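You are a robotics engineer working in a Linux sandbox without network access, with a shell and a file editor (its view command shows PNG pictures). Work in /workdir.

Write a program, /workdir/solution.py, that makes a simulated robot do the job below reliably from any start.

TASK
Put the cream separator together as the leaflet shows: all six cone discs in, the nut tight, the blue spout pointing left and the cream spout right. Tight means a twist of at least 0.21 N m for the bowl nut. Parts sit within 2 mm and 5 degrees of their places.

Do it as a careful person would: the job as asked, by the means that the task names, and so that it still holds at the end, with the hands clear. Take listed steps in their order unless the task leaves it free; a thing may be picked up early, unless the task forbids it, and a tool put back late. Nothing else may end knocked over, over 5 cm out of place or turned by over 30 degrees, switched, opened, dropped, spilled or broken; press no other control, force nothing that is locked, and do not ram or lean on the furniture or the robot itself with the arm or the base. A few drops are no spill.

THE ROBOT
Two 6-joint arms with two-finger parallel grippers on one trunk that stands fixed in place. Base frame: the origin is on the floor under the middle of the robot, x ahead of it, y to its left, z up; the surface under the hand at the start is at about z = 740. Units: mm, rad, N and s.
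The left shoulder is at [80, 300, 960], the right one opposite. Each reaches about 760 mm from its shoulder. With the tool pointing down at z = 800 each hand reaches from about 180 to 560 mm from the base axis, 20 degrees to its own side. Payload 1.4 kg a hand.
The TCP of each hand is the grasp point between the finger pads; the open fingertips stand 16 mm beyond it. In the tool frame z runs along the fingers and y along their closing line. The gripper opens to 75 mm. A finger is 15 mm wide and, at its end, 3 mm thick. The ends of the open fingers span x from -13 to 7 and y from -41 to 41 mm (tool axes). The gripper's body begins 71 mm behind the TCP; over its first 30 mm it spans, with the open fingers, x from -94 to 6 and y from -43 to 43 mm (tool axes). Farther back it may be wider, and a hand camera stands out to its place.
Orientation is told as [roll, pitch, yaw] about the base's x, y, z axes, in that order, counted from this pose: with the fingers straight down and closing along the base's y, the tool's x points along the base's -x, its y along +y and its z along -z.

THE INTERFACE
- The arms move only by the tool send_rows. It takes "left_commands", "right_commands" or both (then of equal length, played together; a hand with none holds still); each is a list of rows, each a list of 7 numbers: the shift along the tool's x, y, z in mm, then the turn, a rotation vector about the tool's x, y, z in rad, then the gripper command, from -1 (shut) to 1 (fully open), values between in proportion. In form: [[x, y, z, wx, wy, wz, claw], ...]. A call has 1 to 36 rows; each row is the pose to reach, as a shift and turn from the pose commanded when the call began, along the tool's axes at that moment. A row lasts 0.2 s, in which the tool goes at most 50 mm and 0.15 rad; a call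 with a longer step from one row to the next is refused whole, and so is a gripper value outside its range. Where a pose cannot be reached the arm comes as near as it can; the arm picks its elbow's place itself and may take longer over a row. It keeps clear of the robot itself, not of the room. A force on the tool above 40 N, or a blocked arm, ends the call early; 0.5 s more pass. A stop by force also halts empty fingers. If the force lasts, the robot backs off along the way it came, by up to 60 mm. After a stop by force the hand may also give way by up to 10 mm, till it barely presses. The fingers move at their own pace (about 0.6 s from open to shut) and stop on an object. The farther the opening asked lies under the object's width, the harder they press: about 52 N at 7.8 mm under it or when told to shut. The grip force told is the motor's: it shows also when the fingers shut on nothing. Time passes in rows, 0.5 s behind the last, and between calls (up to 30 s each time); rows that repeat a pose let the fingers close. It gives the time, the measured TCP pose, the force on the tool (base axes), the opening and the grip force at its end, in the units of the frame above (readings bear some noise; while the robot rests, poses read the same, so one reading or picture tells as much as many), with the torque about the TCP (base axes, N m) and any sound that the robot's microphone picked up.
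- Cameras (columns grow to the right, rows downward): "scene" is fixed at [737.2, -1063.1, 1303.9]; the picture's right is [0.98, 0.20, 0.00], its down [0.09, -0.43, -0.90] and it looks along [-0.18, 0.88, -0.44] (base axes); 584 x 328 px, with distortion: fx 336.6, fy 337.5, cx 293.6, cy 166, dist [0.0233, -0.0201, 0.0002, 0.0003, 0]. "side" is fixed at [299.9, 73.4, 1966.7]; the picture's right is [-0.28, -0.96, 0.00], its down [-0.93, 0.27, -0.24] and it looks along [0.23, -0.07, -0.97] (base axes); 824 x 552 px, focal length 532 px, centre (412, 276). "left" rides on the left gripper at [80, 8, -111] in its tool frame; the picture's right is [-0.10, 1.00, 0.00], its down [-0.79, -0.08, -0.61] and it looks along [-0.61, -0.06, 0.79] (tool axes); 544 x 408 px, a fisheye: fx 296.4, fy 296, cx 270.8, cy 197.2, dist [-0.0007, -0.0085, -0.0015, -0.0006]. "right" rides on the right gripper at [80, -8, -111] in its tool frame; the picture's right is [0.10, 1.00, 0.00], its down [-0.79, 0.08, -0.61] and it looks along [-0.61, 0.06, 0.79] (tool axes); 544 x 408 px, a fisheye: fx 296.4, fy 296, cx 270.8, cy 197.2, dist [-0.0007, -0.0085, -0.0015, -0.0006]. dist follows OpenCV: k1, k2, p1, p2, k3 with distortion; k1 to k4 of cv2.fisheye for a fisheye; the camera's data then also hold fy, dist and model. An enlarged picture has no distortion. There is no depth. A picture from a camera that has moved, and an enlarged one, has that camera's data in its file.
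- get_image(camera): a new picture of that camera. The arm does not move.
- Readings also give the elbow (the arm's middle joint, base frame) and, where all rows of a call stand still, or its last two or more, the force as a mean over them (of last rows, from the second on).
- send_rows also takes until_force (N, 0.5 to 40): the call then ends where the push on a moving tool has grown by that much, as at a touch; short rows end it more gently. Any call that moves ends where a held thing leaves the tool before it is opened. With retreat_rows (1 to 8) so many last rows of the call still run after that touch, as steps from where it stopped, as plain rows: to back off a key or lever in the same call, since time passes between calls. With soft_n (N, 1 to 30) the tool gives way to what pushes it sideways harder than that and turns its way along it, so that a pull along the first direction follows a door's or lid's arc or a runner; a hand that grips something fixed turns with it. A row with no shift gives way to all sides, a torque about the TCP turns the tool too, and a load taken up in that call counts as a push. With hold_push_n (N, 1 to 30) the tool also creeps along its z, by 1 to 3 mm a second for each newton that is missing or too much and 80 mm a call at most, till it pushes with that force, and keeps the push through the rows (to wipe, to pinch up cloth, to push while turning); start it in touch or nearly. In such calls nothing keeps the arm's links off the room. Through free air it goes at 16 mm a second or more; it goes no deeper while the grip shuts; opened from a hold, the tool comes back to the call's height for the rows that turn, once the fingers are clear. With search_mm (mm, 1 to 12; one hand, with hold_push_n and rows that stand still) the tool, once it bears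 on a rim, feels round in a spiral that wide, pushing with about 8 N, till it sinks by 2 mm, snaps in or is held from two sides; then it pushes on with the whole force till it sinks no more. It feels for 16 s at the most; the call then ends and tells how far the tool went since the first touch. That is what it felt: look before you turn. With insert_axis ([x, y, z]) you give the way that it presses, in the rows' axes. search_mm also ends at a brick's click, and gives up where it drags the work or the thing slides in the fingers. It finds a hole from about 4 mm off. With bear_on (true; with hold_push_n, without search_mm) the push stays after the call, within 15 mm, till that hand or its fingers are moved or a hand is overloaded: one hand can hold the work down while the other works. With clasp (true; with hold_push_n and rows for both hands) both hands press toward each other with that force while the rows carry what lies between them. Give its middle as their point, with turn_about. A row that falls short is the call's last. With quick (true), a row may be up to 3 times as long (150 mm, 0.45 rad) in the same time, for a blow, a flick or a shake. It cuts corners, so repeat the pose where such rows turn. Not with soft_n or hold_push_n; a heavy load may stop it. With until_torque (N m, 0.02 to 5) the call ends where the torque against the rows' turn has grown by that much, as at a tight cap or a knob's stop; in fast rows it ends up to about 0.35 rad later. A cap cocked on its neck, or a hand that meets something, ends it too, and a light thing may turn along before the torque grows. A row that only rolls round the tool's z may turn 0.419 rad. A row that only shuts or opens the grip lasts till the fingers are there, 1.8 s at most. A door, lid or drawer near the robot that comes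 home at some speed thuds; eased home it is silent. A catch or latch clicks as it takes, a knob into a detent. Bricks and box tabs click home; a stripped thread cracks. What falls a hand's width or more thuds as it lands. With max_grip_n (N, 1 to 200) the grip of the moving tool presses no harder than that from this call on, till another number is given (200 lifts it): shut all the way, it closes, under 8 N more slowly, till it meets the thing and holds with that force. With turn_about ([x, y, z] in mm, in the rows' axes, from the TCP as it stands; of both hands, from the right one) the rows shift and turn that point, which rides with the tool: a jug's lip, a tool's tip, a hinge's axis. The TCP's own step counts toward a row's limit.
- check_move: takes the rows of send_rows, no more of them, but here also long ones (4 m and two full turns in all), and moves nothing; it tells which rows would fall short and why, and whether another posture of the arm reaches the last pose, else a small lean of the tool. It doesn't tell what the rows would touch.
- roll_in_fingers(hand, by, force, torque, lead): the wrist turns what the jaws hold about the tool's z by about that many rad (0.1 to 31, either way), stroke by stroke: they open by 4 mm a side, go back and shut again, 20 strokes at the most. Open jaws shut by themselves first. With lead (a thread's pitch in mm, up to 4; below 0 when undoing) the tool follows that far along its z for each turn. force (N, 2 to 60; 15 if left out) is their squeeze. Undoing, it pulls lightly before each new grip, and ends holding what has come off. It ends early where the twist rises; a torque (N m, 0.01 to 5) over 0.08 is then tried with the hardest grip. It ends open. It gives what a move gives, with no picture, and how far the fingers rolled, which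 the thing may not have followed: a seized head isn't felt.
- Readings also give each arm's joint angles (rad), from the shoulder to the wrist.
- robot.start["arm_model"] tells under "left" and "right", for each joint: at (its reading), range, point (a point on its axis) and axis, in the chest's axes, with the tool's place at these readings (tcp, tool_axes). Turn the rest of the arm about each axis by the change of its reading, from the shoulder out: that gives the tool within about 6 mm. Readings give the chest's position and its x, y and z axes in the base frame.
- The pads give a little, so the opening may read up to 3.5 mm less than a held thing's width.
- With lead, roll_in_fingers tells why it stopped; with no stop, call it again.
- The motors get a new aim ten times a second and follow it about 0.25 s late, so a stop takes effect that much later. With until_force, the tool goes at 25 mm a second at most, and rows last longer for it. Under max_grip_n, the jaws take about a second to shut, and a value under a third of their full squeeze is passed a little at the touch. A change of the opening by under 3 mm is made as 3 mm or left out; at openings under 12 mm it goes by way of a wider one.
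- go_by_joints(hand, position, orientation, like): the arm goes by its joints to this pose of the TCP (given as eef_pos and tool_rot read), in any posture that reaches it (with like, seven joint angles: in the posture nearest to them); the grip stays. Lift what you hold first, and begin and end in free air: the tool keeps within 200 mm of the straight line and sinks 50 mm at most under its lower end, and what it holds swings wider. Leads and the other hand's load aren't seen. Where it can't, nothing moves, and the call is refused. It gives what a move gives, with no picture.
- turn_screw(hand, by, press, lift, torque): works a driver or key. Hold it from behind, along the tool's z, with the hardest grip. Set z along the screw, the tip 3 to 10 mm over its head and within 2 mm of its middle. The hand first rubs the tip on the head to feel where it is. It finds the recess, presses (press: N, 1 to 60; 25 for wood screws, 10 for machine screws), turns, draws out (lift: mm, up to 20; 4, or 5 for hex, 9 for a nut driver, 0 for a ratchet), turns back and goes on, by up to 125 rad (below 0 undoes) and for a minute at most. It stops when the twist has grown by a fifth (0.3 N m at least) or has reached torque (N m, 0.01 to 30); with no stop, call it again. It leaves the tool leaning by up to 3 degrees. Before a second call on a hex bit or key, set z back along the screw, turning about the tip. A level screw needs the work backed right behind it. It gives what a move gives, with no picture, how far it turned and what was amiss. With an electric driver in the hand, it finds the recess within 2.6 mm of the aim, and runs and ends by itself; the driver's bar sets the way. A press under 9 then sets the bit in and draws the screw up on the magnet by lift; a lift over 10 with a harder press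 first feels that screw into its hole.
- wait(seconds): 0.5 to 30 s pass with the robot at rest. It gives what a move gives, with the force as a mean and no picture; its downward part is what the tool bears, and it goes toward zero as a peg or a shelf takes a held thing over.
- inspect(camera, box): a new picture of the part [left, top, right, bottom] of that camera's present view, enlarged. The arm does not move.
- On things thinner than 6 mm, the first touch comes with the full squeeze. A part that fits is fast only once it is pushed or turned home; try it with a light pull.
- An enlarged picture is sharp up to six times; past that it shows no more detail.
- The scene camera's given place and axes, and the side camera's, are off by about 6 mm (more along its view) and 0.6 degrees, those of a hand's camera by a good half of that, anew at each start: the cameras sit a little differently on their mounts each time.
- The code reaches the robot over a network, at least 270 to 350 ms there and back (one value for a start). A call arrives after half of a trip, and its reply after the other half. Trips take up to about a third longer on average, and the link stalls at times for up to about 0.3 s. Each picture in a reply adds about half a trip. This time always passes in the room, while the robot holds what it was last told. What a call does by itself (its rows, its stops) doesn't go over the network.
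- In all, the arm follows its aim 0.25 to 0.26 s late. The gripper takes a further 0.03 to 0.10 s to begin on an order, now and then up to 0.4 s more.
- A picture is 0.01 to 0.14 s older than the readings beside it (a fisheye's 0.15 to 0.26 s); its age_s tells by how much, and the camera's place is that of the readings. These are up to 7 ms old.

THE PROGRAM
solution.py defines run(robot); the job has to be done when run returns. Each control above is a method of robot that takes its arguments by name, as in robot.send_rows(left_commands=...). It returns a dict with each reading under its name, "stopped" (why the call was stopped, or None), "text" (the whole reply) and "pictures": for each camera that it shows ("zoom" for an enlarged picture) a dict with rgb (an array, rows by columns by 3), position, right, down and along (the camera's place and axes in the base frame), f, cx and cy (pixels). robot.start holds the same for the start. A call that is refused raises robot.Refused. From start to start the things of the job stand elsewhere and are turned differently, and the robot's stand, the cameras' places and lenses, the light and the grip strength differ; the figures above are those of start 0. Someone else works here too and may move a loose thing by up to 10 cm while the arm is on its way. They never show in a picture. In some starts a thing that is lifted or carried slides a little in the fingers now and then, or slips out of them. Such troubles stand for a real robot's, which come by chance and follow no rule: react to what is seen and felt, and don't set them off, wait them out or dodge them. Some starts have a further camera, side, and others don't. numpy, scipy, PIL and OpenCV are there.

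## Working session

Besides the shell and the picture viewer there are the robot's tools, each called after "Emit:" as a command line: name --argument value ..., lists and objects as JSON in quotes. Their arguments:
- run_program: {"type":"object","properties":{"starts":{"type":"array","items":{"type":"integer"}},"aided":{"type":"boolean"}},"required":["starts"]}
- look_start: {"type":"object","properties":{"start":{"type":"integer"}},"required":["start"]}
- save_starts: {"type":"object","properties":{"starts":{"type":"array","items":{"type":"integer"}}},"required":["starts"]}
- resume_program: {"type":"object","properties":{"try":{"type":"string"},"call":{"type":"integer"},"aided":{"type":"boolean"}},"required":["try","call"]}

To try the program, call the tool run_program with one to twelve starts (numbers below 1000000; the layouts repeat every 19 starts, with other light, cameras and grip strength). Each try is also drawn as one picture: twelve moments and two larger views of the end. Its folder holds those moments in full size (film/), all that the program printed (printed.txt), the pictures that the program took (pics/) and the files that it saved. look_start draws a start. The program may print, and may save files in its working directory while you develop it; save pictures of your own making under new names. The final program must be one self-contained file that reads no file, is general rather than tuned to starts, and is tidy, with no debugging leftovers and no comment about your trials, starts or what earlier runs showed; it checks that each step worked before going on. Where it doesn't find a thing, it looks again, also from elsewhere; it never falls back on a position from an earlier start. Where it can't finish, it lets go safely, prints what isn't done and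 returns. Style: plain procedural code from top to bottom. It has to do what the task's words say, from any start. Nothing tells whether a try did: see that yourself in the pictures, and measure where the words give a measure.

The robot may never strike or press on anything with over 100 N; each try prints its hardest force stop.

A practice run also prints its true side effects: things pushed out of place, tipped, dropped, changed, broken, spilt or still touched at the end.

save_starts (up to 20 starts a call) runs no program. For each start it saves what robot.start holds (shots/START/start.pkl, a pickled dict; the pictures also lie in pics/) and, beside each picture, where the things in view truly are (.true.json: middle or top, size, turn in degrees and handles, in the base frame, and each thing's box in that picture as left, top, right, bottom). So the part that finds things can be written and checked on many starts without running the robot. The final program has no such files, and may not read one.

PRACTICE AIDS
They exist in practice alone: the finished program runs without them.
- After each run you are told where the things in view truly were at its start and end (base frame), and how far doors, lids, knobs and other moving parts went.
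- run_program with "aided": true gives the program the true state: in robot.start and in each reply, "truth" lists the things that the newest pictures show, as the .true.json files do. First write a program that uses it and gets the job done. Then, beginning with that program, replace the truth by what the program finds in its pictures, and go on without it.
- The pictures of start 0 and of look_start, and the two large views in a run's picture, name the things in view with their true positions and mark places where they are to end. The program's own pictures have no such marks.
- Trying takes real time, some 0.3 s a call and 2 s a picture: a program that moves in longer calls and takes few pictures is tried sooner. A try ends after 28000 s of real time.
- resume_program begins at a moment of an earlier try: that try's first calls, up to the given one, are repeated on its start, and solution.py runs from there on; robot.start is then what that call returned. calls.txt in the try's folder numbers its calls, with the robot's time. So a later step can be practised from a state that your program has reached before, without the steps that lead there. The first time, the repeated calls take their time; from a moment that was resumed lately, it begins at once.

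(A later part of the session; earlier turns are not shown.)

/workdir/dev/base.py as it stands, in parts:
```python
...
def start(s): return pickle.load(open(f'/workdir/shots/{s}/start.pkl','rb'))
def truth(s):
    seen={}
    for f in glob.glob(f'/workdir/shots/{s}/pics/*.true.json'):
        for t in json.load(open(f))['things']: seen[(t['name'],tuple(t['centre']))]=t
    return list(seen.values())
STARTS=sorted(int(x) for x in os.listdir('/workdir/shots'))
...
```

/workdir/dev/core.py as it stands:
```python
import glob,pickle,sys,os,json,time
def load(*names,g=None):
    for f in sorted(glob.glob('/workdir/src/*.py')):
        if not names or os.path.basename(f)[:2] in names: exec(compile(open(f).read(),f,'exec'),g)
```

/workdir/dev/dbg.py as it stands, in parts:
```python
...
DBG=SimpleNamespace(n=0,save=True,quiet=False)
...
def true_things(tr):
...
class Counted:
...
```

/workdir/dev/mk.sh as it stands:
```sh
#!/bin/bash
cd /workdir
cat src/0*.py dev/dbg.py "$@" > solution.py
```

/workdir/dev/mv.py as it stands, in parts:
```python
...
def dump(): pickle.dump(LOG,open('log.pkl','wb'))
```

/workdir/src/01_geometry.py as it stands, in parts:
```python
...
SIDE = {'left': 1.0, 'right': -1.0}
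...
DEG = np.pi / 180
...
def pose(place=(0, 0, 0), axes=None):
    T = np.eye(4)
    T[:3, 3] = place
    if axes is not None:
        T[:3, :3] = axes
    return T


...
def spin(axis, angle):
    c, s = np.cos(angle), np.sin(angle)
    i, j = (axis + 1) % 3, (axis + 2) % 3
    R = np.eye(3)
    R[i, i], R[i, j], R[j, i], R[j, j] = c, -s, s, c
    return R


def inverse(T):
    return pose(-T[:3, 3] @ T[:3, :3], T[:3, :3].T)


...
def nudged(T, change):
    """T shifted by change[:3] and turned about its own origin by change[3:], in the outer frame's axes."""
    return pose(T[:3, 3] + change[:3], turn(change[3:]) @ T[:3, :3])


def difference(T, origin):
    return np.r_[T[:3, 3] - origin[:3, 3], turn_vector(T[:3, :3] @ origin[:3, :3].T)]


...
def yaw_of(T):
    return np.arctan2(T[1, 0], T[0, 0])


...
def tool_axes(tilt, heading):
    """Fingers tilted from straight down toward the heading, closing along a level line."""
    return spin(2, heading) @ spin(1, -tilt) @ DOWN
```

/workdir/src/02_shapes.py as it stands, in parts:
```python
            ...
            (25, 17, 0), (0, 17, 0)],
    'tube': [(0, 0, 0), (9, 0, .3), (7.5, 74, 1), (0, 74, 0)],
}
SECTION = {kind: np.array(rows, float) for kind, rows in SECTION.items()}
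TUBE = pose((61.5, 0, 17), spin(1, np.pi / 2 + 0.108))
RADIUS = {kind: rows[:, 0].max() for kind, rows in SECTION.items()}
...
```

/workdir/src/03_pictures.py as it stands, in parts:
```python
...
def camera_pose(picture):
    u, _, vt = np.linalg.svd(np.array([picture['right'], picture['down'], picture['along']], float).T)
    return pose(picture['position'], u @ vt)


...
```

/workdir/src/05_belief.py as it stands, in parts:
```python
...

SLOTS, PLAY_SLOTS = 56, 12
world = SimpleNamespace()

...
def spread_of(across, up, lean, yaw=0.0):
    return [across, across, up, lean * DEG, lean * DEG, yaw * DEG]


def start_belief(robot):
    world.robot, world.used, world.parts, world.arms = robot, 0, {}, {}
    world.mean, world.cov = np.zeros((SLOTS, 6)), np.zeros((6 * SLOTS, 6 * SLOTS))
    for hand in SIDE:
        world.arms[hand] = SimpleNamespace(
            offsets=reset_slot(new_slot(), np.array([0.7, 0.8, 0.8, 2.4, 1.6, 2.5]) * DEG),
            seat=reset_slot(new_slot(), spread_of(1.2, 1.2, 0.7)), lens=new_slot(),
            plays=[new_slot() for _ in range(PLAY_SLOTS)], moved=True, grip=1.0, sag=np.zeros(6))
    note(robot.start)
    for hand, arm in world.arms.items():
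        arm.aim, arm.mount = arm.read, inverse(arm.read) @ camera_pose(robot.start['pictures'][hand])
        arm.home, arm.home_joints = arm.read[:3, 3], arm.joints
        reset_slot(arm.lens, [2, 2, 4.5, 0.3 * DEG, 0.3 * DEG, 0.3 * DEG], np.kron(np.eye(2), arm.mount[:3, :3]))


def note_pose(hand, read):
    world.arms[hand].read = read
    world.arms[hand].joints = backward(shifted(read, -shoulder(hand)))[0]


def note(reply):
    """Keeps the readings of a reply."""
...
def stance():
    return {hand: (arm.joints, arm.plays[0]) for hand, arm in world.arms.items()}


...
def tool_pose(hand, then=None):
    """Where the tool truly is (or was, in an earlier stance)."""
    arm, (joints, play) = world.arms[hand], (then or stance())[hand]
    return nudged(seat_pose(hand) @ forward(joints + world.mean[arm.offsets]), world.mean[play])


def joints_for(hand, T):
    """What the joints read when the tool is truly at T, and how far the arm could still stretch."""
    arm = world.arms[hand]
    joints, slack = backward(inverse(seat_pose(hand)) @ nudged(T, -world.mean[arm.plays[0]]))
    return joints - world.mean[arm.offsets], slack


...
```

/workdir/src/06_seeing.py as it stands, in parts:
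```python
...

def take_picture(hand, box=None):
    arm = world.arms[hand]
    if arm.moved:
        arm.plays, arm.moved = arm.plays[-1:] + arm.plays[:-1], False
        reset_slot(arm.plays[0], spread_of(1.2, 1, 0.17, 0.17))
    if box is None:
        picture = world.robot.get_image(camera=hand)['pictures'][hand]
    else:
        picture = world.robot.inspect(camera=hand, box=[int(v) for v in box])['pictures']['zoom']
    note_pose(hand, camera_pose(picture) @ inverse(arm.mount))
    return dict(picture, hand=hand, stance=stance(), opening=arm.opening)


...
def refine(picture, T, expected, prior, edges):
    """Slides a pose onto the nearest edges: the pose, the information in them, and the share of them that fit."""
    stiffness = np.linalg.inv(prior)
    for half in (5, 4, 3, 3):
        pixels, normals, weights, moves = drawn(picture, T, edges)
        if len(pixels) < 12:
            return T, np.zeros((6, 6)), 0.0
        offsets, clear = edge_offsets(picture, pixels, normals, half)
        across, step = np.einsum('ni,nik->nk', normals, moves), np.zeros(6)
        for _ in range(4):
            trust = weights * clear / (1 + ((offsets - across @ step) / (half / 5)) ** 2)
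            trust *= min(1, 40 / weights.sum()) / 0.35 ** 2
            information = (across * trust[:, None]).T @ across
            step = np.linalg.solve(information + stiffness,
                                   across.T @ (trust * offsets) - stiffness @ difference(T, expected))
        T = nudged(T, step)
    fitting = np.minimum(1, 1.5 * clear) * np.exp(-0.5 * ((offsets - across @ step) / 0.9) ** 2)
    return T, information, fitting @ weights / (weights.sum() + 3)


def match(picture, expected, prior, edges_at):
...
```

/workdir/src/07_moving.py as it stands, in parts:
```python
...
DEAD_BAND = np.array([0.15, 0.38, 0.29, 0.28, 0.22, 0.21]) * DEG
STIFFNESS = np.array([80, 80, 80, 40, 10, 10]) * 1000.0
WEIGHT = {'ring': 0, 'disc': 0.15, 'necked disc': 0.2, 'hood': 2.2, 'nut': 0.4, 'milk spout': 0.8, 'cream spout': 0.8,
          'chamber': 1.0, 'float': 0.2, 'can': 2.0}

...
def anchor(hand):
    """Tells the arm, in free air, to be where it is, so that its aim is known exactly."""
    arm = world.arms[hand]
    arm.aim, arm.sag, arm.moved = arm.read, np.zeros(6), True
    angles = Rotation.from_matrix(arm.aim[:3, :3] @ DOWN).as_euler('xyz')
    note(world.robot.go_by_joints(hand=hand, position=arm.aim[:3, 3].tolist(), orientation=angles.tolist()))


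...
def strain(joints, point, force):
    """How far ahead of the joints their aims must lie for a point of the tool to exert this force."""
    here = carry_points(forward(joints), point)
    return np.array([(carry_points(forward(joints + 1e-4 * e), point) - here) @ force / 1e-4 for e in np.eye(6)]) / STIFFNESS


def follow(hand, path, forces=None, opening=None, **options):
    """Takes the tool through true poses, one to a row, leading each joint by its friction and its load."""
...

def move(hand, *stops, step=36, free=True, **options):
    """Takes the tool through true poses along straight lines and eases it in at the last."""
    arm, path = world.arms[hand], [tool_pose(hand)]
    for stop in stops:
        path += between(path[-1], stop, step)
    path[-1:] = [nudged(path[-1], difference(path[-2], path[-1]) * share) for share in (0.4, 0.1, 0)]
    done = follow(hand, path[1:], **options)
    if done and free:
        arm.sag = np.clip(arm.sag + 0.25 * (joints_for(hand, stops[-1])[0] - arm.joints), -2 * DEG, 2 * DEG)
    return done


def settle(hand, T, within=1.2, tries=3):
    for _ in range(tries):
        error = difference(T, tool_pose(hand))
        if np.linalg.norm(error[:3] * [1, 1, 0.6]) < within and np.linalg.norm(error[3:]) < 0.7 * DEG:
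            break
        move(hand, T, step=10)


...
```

View /workdir/tmp/a.png

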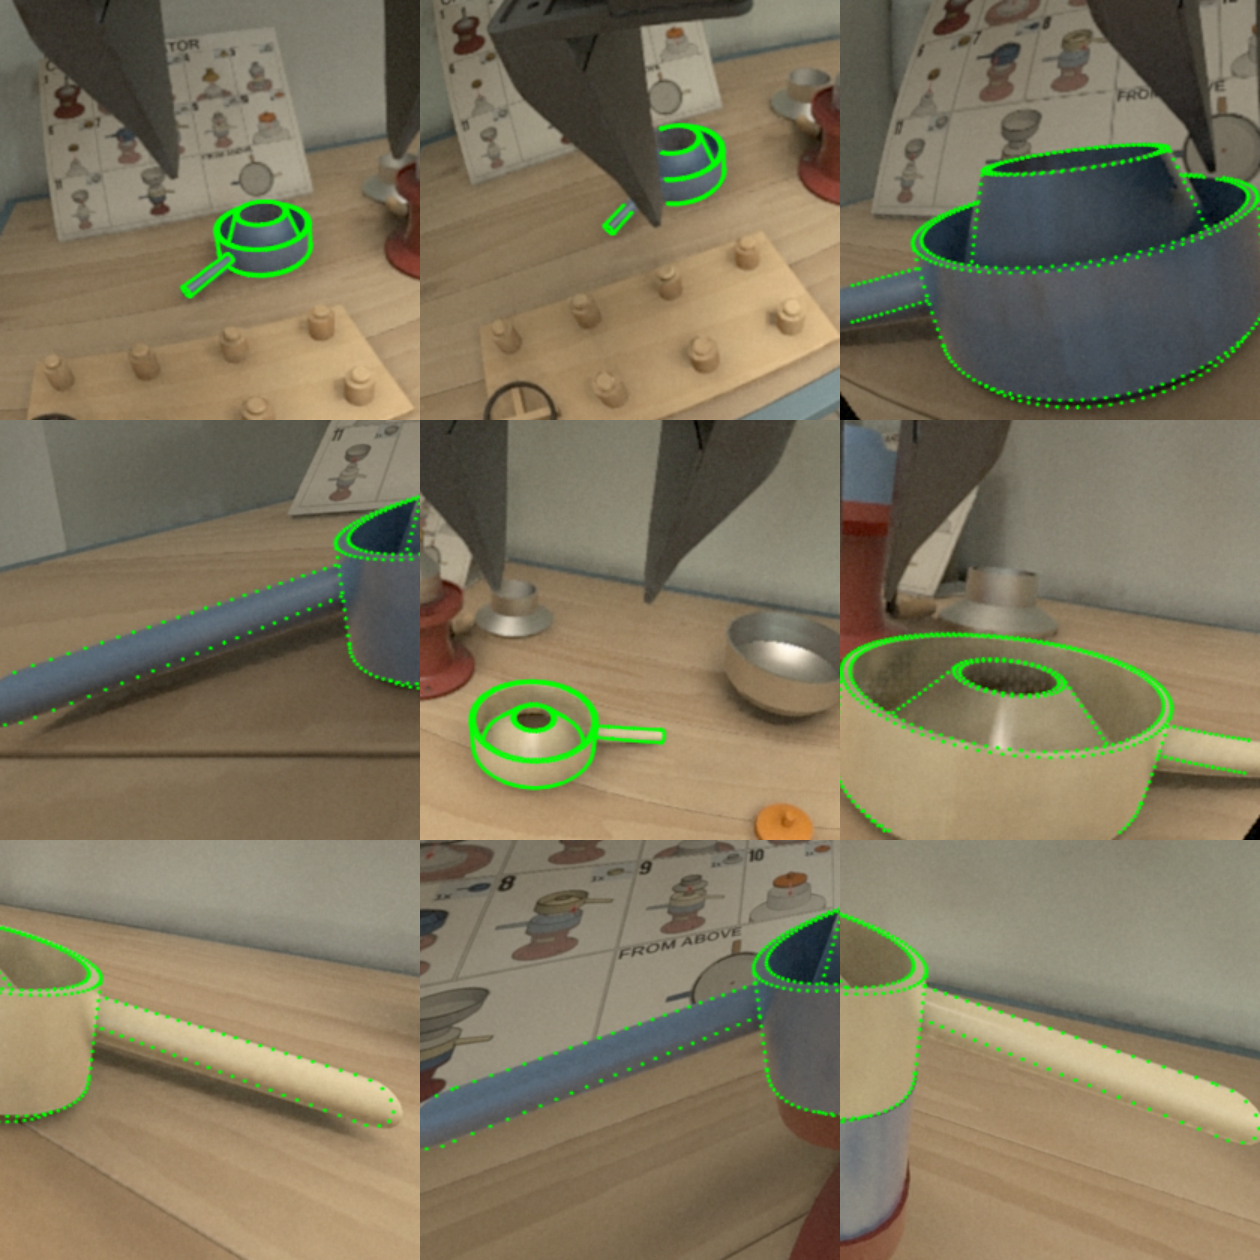

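```bash
cd /workdir && python - <<'E'
import re
s=open('src/02_shapes.py').read()
s=s.replace("'tube': [(0, 0, 0), (9, 0, .3), (7.5, 74, 1), (0, 74, 0)],","'tube': [(0, 0, 0), (7, 0, .01), (7, 68, .01), (5.6, 71.9, .01), (2.2, 74.4, .01), (0, 74.4, 0)],")
s=s.replace("TUBE = pose((61.5, 0, 17), spin(1, np.pi / 2 + 0.108))","TUBE = pose((61.5, 0, 22), spin(1, np.pi / 2 + 0.134))")
open('src/02_shapes.py','w').write(s)
E
cat > dev/lay.py <<'E'
from core import *; load('01','02',g=globals())
exec(open('/workdir/dev/dbg.py').read())
from base import truth, STARTS
def layout(L):
    seen=[]
    for s in STARTS:
        if s%19!=L: continue
        for k,T,t in true_things(truth(s)):
            if not any(k==k2 and np.linalg.norm(T[:3,3]-T2[:3,3])<25 for k2,T2 in seen): seen.append((k,T))
    return seen
def board(L):
    for s in STARTS:
        if s%19==L:
            for t in truth(s):
                if t['name']=='peg board': return t
if __name__=='__main__':
    for L in range(19):
        seen=layout(L); r=lambda T:'%d/%d'%(np.hypot(T[0,3]-60,T[1,3]-300),np.hypot(T[0,3]-60,T[1,3]+300))
        print(L,len(seen),' '.join('%s(%d,%d%s)%s'%(k[:5],T[0,3],T[1,3],',y%d'%(yaw_of(T)/DEG) if 'spout' in k else '',r(T)) for k,T in sorted(seen,key=lambda a:a[0]) if k!='disc'))
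        print('      discs',' '.join(r(T) for k,T in seen if k=='disc'))
    print({t['name'] for s in STARTS for t in truth(s)})
E
cd dev && python lay.py
```

```text
0 15 can(707,-496)1025/676 chamb(648,-283)828/588 cream(439,-275,y-96)689/380 float(526,-559)977/533 hood(479,-68)557/478 milk (662,20,y117)664/682 necke(482,58)486/553 nut(395,-79)505/401 ring(395,323)335/707
      discs 340/630 366/557 410/488 425/753 429/681 450/614
1 15 can(701,-527)1046/680 chamb(805,-247)924/746 cream(557,-252,y-96)743/500 float(515,-559)972/523 hood(502,-100)596/485 milk (701,30,y84)695/721 necke(541,29)552/582 nut(409,-176)590/370 ring(478,301)418/732
      discs 418/656 437/584 471/517 508/780 508/709 523/643
2 15 can(680,-534)1039/662 chamb(621,-296)818/561 cream(440,-248,y-79)667/384 float(488,-573)972/507 hood(751,-243)878/693 milk (671,198,y-93)620/789 necke(525,81)513/601 nut(471,-50)539/481 ring(446,349)389/755
      discs 384/679 399/606 432/537 478/801 473/730 486/663
3 15 can(661,-392)916/608 chamb(711,-96)761/682 cream(499,-100,y-97)594/482 float(461,-381)790/409 hood(747,32)737/763 milk (640,280,y87)580/820 necke(518,106)497/612 nut(437,22)468/495 ring(409,363)354/749
      discs 356/676 379/606 418/543 444/800 445/731 463/668
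4 15 can(799,-486)1078/762 chamb(696,-210)815/642 cream(425,-249,y-89)659/368 float(504,-440)862/465 hood(491,-130)608/463 milk (655,177,y-84)607/763 necke(494,56)497/561 nut(457,-43)524/472 ring(437,328)378/732
      discs 370/653 384/576 416/502 466/774 460/698 471/627
5 15 can(709,-452)993/666 chamb(773,-49)793/755 cream(525,-191,y-65)676/477 float(488,-451)864/453 hood(481,13)509/524 milk (699,204,y121)646/814 necke(517,198)468/675 nut(413,-66)508/423 ring(432,464)406/849
      discs 377/770 369/694 380/620 489/891 465/816 459/744
6 15 can(656,-449)957/614 chamb(695,-235)830/638 cream(447,-303,y-99)717/387 float(486,-566)965/502 hood(477,-69)556/476 milk (690,152,y93)648/776 necke(516,72)509/588 nut(365,-55)468/391 ring(458,345)400/757
      discs 389/678 398/602 426/530 488/799 479/725 486/654
7 15 can(730,-448)1004/686 chamb(713,-163)800/667 cream(481,-207,y-77)660/431 float(457,-412)815/412 hood(491,-71)568/488 milk (684,152,y-21)641/771 necke(532,73)523/601 nut(421,-34)491/448 ring(450,340)392/749
      discs 390/674 408/602 442/536 481/797 480/727 494/661
8 15 can(700,-530)1048/680 chamb(794,-229)904/737 cream(521,-223,y-97)697/467 float(440,-553)933/456 hood(612,9)624/632 milk (651,179,y105)603/761 necke(501,58)503/568 nut(482,-33)537/499 ring(404,320)344/709
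      discs 353/635 382/564 427/499 434/758 441/690 465/625
9 15 can(616,-484)961/585 chamb(772,-156)845/726 cream(445,-284,y14)700/385 float(420,-548)921/437 hood(598,24)604/628 milk (634,211,y72)581/769 necke(487,59)490/557 nut(450,-63)532/456 ring(404,325)344/713
      discs 347/637 370/563 412/494 434/759 436/687 455/619
10 15 can(762,-344)952/703 chamb(765,-99)810/733 cream(535,-215,y88)701/483 float(557,-413)869/509 hood(503,70)499/577 milk (687,300,y96)627/868 necke(548,197)498/696 nut(419,37)445/492 ring(456,461)427/857
      discs 403/781 398/707 411/636 511/902 492/830 488/761
11 15 can(678,-501)1011/649 chamb(706,-243)843/648 cream(436,-243,y-89)660/380 float(486,-553)953/495 hood(751,-44)771/736 milk (647,105,y95)618/713 necke(496,72)492/573 nut(425,-55)509/439 ring(428,343)370/740
      discs 363/662 376/586 410/513 459/782 452/709 464/638
12 15 can(745,-393)974/691 chamb(787,-141)850/744 cream(500,-250,y-92)704/443 float(522,-534)953/517 hood(534,-31)578/545 milk (717,260,y-100)658/863 necke(542,113)517/634 nut(448,-149)593/416 ring(445,375)392/777
      discs 388/703 402/633 435/567 481/827 477/757 490/693
13 15 can(751,-413)992/700 chamb(679,-119)747/644 cream(521,-101,y-175)612/502 float(517,-268)729/458 hood(524,94)507/608 milk (690,226,y89)634/820 necke(553,199)503/701 nut(574,-1)595/594 ring(448,458)418/851
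      discs 399/776 398/705 416/637 505/900 488/830 488/763
14 15 can(586,-554)1002/584 chamb(653,-261)816/594 cream(464,-260,y-95)690/406 float(366,-479)836/354 hood(490,-63)562/490 milk (639,92,y-89)615/700 necke(499,71)495/574 nut(483,-146)614/450 ring(399,332)340/717
      discs 347/643 374/572 419/507 430/766 436/697 458/633
15 15 can(744,-400)978/691 chamb(706,-194)813/654 cream(500,-200,y-90)666/451 float(478,-410)823/432 hood(467,-4)508/503 milk (715,241,y-108)658/849 necke(548,93)530/626 nut(529,-99)615/510 ring(471,361)415/778
      discs 406/702 417/630 446/562 504/826 496/754 506/688
16 15 can(713,-546)1068/697 chamb(687,-230)820/630 cream(497,-224,y-88)682/444 float(523,-422)857/478 hood(504,-50)565/509 milk (692,154,y-74)649/779 necke(548,51)547/601 nut(418,-70)514/425 ring(460,315)400/733
      discs 406/661 430/593 469/530 490/786 495/719 514/657
17 15 can(583,-658)1091/633 chamb(728,-409)974/676 cream(518,-324,y-159)774/459 float(411,-522)893/415 hood(461,-180)625/418 milk (661,65,y98)645/703 necke(513,-36)564/524 nut(367,-161)553/337 ring(429,230)375/645
      discs 399/574 440/508 493/450 464/699 484/634 518/575
18 15 can(721,-487)1027/686 chamb(739,-239)866/681 cream(426,-277,y-92)683/367 float(430,-468)852/406 hood(487,-72)566/484 milk (658,82,y-87)636/710 necke(532,84)519/608 nut(480,-169)629/439 ring(416,337)357/729
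      discs 368/660 398/594 443/535 448/785 455/720 480/660
{'float chamber', 'bowl nut', 'necked disc', 'cone disc', 'peg board', 'milk spout', 'sealing ring', 'bowl hood', 'milk can', 'cream spout', 'float'}
```

```bash
cd /workdir/dev && cat > sagfit.py <<'E'
from core import *; load(g=globals())
np.set_printoptions(suppress=True,precision=2,linewidth=170)
for run in ('019_start5','023_start5'):
    L=pickle.load(open(f'/workdir/runs/{run}/log.pkl','rb'))
    by={}
    for h,want,lead,direction,got,point,kind,forced,tag in L:
        if forced or tag!='free': continue
        res=want+lead-got-DEAD_BAND*direction
        tau=strain(want,point,np.array([0,0,1.]))*STIFFNESS/1000
        by.setdefault((h,kind),[]).append(np.r_[res/DEG,tau])
    for k,v in by.items():
        v=np.array(v); print(run,k,len(v),'res',v[:,:6].mean(0),'sd',v[:,:6].std(0),'tau/N',v[:,6:].mean(0))
E
python sagfit.py
```

```text
019_start5 ('left', None) 56 res [-0.04  0.04 -0.27  0.09 -0.05 -0.06] sd [0.13 0.23 0.68 0.39 0.18 0.16] tau/N [ 0.   -0.46 -0.34 -0.15 -0.    0.  ]
019_start5 ('right', None) 6 res [-0.02  0.07 -0.18 -0.1  -0.02 -0.06] sd [0.12 0.13 0.16 0.12 0.17 0.21] tau/N [ 0.   -0.33 -0.3  -0.1  -0.01  0.  ]
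019_start5 ('left', 'ring') 3 res [-0.06  0.15  0.14  0.06  0.01 -0.03] sd [0.17 0.25 0.35 0.11 0.21 0.11] tau/N [ 0.   -0.53 -0.37 -0.15 -0.04  0.03]
019_start5 ('left', 'disc') 22 res [ 0.04  0.04  0.05 -0.12  0.12  0.11] sd [0.12 0.31 0.42 0.33 0.15 0.19] tau/N [ 0.   -0.54 -0.39 -0.16 -0.    0.  ]
019_start5 ('left', 'necked disc') 3 res [ 0.02 -0.17  0.22 -0.38  0.03 -0.01] sd [0.05 0.09 0.14 0.1  0.09 0.1 ] tau/N [ 0.   -0.55 -0.39 -0.16 -0.    0.  ]
019_start5 ('left', 'hood') 5 res [-0.01 -1.02 -0.45 -1.49  0.03  0.05] sd [0.18 0.25 0.77 0.46 0.22 0.14] tau/N [ 0.   -0.58 -0.4  -0.16 -0.    0.  ]
019_start5 ('right', 'nut') 5 res [-0.02 -0.02 -0.45 -0.01 -0.07  0.09] sd [0.13 0.2  0.3  0.15 0.15 0.14] tau/N [ 0.   -0.56 -0.36 -0.14 -0.    0.  ]
023_start5 ('right', None) 8 res [ 0.08 -0.01 -0.01 -0.    0.11  0.03] sd [0.15 0.21 0.25 0.23 0.18 0.19] tau/N [ 0.   -0.43 -0.34 -0.13 -0.01  0.  ]
023_start5 ('left', None) 10 res [ 0.08 -0.18 -0.15  0.03 -0.    0.01] sd [0.15 0.33 0.3  0.39 0.24 0.19] tau/N [ 0.   -0.52 -0.38 -0.14 -0.02 -0.  ]
023_start5 ('left', 'milk spout') 5 res [-0.02 -0.9  -0.01 -0.98 -0.36  0.36] sd [0.12 0.4  0.71 0.43 0.22 0.05] tau/N [ 0.   -0.59 -0.41 -0.16 -0.05  0.05]
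023_start5 ('right', 'cream spout') 5 res [ 0.03 -0.21 -0.27 -0.83  0.49 -0.36] sd [0.16 0.28 0.49 0.24 0.19 0.18] tau/N [ 0.   -0.56 -0.38 -0.15  0.04 -0.04]
```

```bash
cd /workdir && python - <<'E'
s=open('src/07_moving.py').read()
s=s.replace("STIFFNESS = np.array([80, 80, 80, 40, 10, 10]) * 1000.0","STIFFNESS = np.array([80, 80, 80, 10, 10, 10]) * 1000.0")
s=s.replace("""WEIGHT = {'ring': 0, 'disc': 0.15, 'necked disc': 0.2, 'hood': 2.2, 'nut': 0.4, 'milk spout': 0.8, 'cream spout': 0.8,
          'chamber': 1.0, 'float': 0.2, 'can': 2.0}""","""WEIGHT = {'ring': 0, 'disc': 0.15, 'necked disc': 0.3, 'hood': 1.8, 'nut': 0.3, 'milk spout': 1.3, 'cream spout': 1.1,
          'chamber': 1.2, 'float': 0.2, 'can': 2.0}""")
old=s[s.index("def move("):s.index("def settle(")]
new='''def eased(start, end, step):
    """The poses from start to end, one to a row, with a gentle start and a gentle stop."""
    change = difference(end, start)
    length = max(np.linalg.norm(change[:3]) / step, np.linalg.norm(change[3:]) / 0.13)
    t = np.linspace(0, 1, int(1.9 * length) + 5)[1:]
    return [nudged(start, change * share) for share in t ** 3 * (10 - 15 * t + 6 * t * t)]


def move(hand, *stops, step=44, free=True, **options):
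    """Takes the tool through true poses along straight lines."""
    arm, path = world.arms[hand], [tool_pose(hand)]
    for stop in stops:
        path += eased(path[-1], stop, step)
    done = follow(hand, path[1:], **options)
    if done and free:
        arm.sag = np.clip(arm.sag + 0.25 * (joints_for(hand, stops[-1])[0] - arm.joints), -2 * DEG, 2 * DEG)
    return done


'''
s=s.replace(old,new)
open('src/07_moving.py','w').write(s)
s=open('src/06_seeing.py').read()
old=s[s.index("    if box is None:"):s.index("    return dict(picture, hand=hand")]
new='''    for _ in range(4):
        before = arm.read
        if box is None:
            picture = world.robot.get_image(camera=hand)['pictures'][hand]
        else:
            picture = world.robot.inspect(camera=hand, box=[int(v) for v in box])['pictures']['zoom']
        note_pose(hand, camera_pose(picture) @ inverse(arm.mount))
        if np.linalg.norm(arm.read[:3, 3] - before[:3, 3]) < 0.6:
            break
        print('      RETAKE', arm.read[:3, 3] - before[:3, 3])
'''
s=s.replace(old,new).replace('''def take_picture(hand, box=None):
''','''def take_picture(hand, box=None):
    """A picture from the hand, taken again if the arm had not yet come to rest."""
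''')
open('src/06_seeing.py','w').write(s)
s=open('src/05_belief.py').read()
s=s.replace("    note(robot.start)\n","        world.mean[world.arms[hand].seat, 4] = SHOULDER_DROOP\n    note(robot.start)\n").replace("SLOTS, PLAY_SLOTS = 56, 12","SLOTS, PLAY_SLOTS = 56, 12\nSHOULDER_DROOP = -0.9 * DEG").replace("spread_of(1.2, 1.2, 0.7)","spread_of(1.2, 1.2, 0.45)")
open('src/05_belief.py','w').write(s)
E
python - <<'E'
import sys; sys.path.insert(0,'/workdir/dev')
import pickle,numpy as np
for f in ('023_start5/world_cream','019_start5/world_nut'):
    W=pickle.load(open(f'/workdir/runs/{f}.pkl','rb'))
    for h,a in W['arms'].items(): print(f,h,np.round(W['mean'][a.seat]*[1,1,1,57,57,57],2),np.round(W['mean'][a.offsets]*57.3,2))
E
cat > dev/s1.py <<'E'
def run(robot):
    start_belief(Counted(robot)); DBG.moves=True; pics=[]; t0=time.time()
    W=pickle.dumps({k:v for k,v in vars(world).items() if k!='robot'})
    for h in SIDE:
        pics.append(dict(robot.start['pictures'][h],hand=h,stance=stance(),opening=75))
    for h in SIDE:
        anchor(h)
        for x,y,z,tilt,hd in ((350,330,1030,12,15),(340,230,1030,18,-35),(360,300,1020,36,-12)):
            move(h,pose([x,y*SIDE[h],z],tool_axes(tilt*DEG,hd*DEG*SIDE[h])))
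            pics.append(take_picture(h))
    pickle.dump(({k:v for k,v in vars(world).items() if k!='robot'},pics),open('survey.pkl','wb')); pickle.dump(DBG.log,open('log.pkl','wb')); print('real',time.time()-t0)
E
dev/mk.sh dev/s1.py
```

```text
023_start5/world_cream left [-2.19  1.7  -0.36 -0.81  0.2   0.  ] [ 0.01  1.12 -0.86  6.18  0.1  -0.1 ]
023_start5/world_cream right [-2.54 -1.85  2.73 -0.12 -0.67  0.  ] [ 0.36  1.07 -0.54  2.83  1.   -2.84]
019_start5/world_nut left [22.31  4.76 -5.6  -0.07 -1.36  0.  ] [-0.46  1.79 -0.87  7.2   0.55 -1.09]
019_start5/world_nut right [ 4.84 -0.36 -0.12 -0.74 -0.61  0.  ] [ 0.22  0.54  0.    2.2   0.71 -2.66]
```

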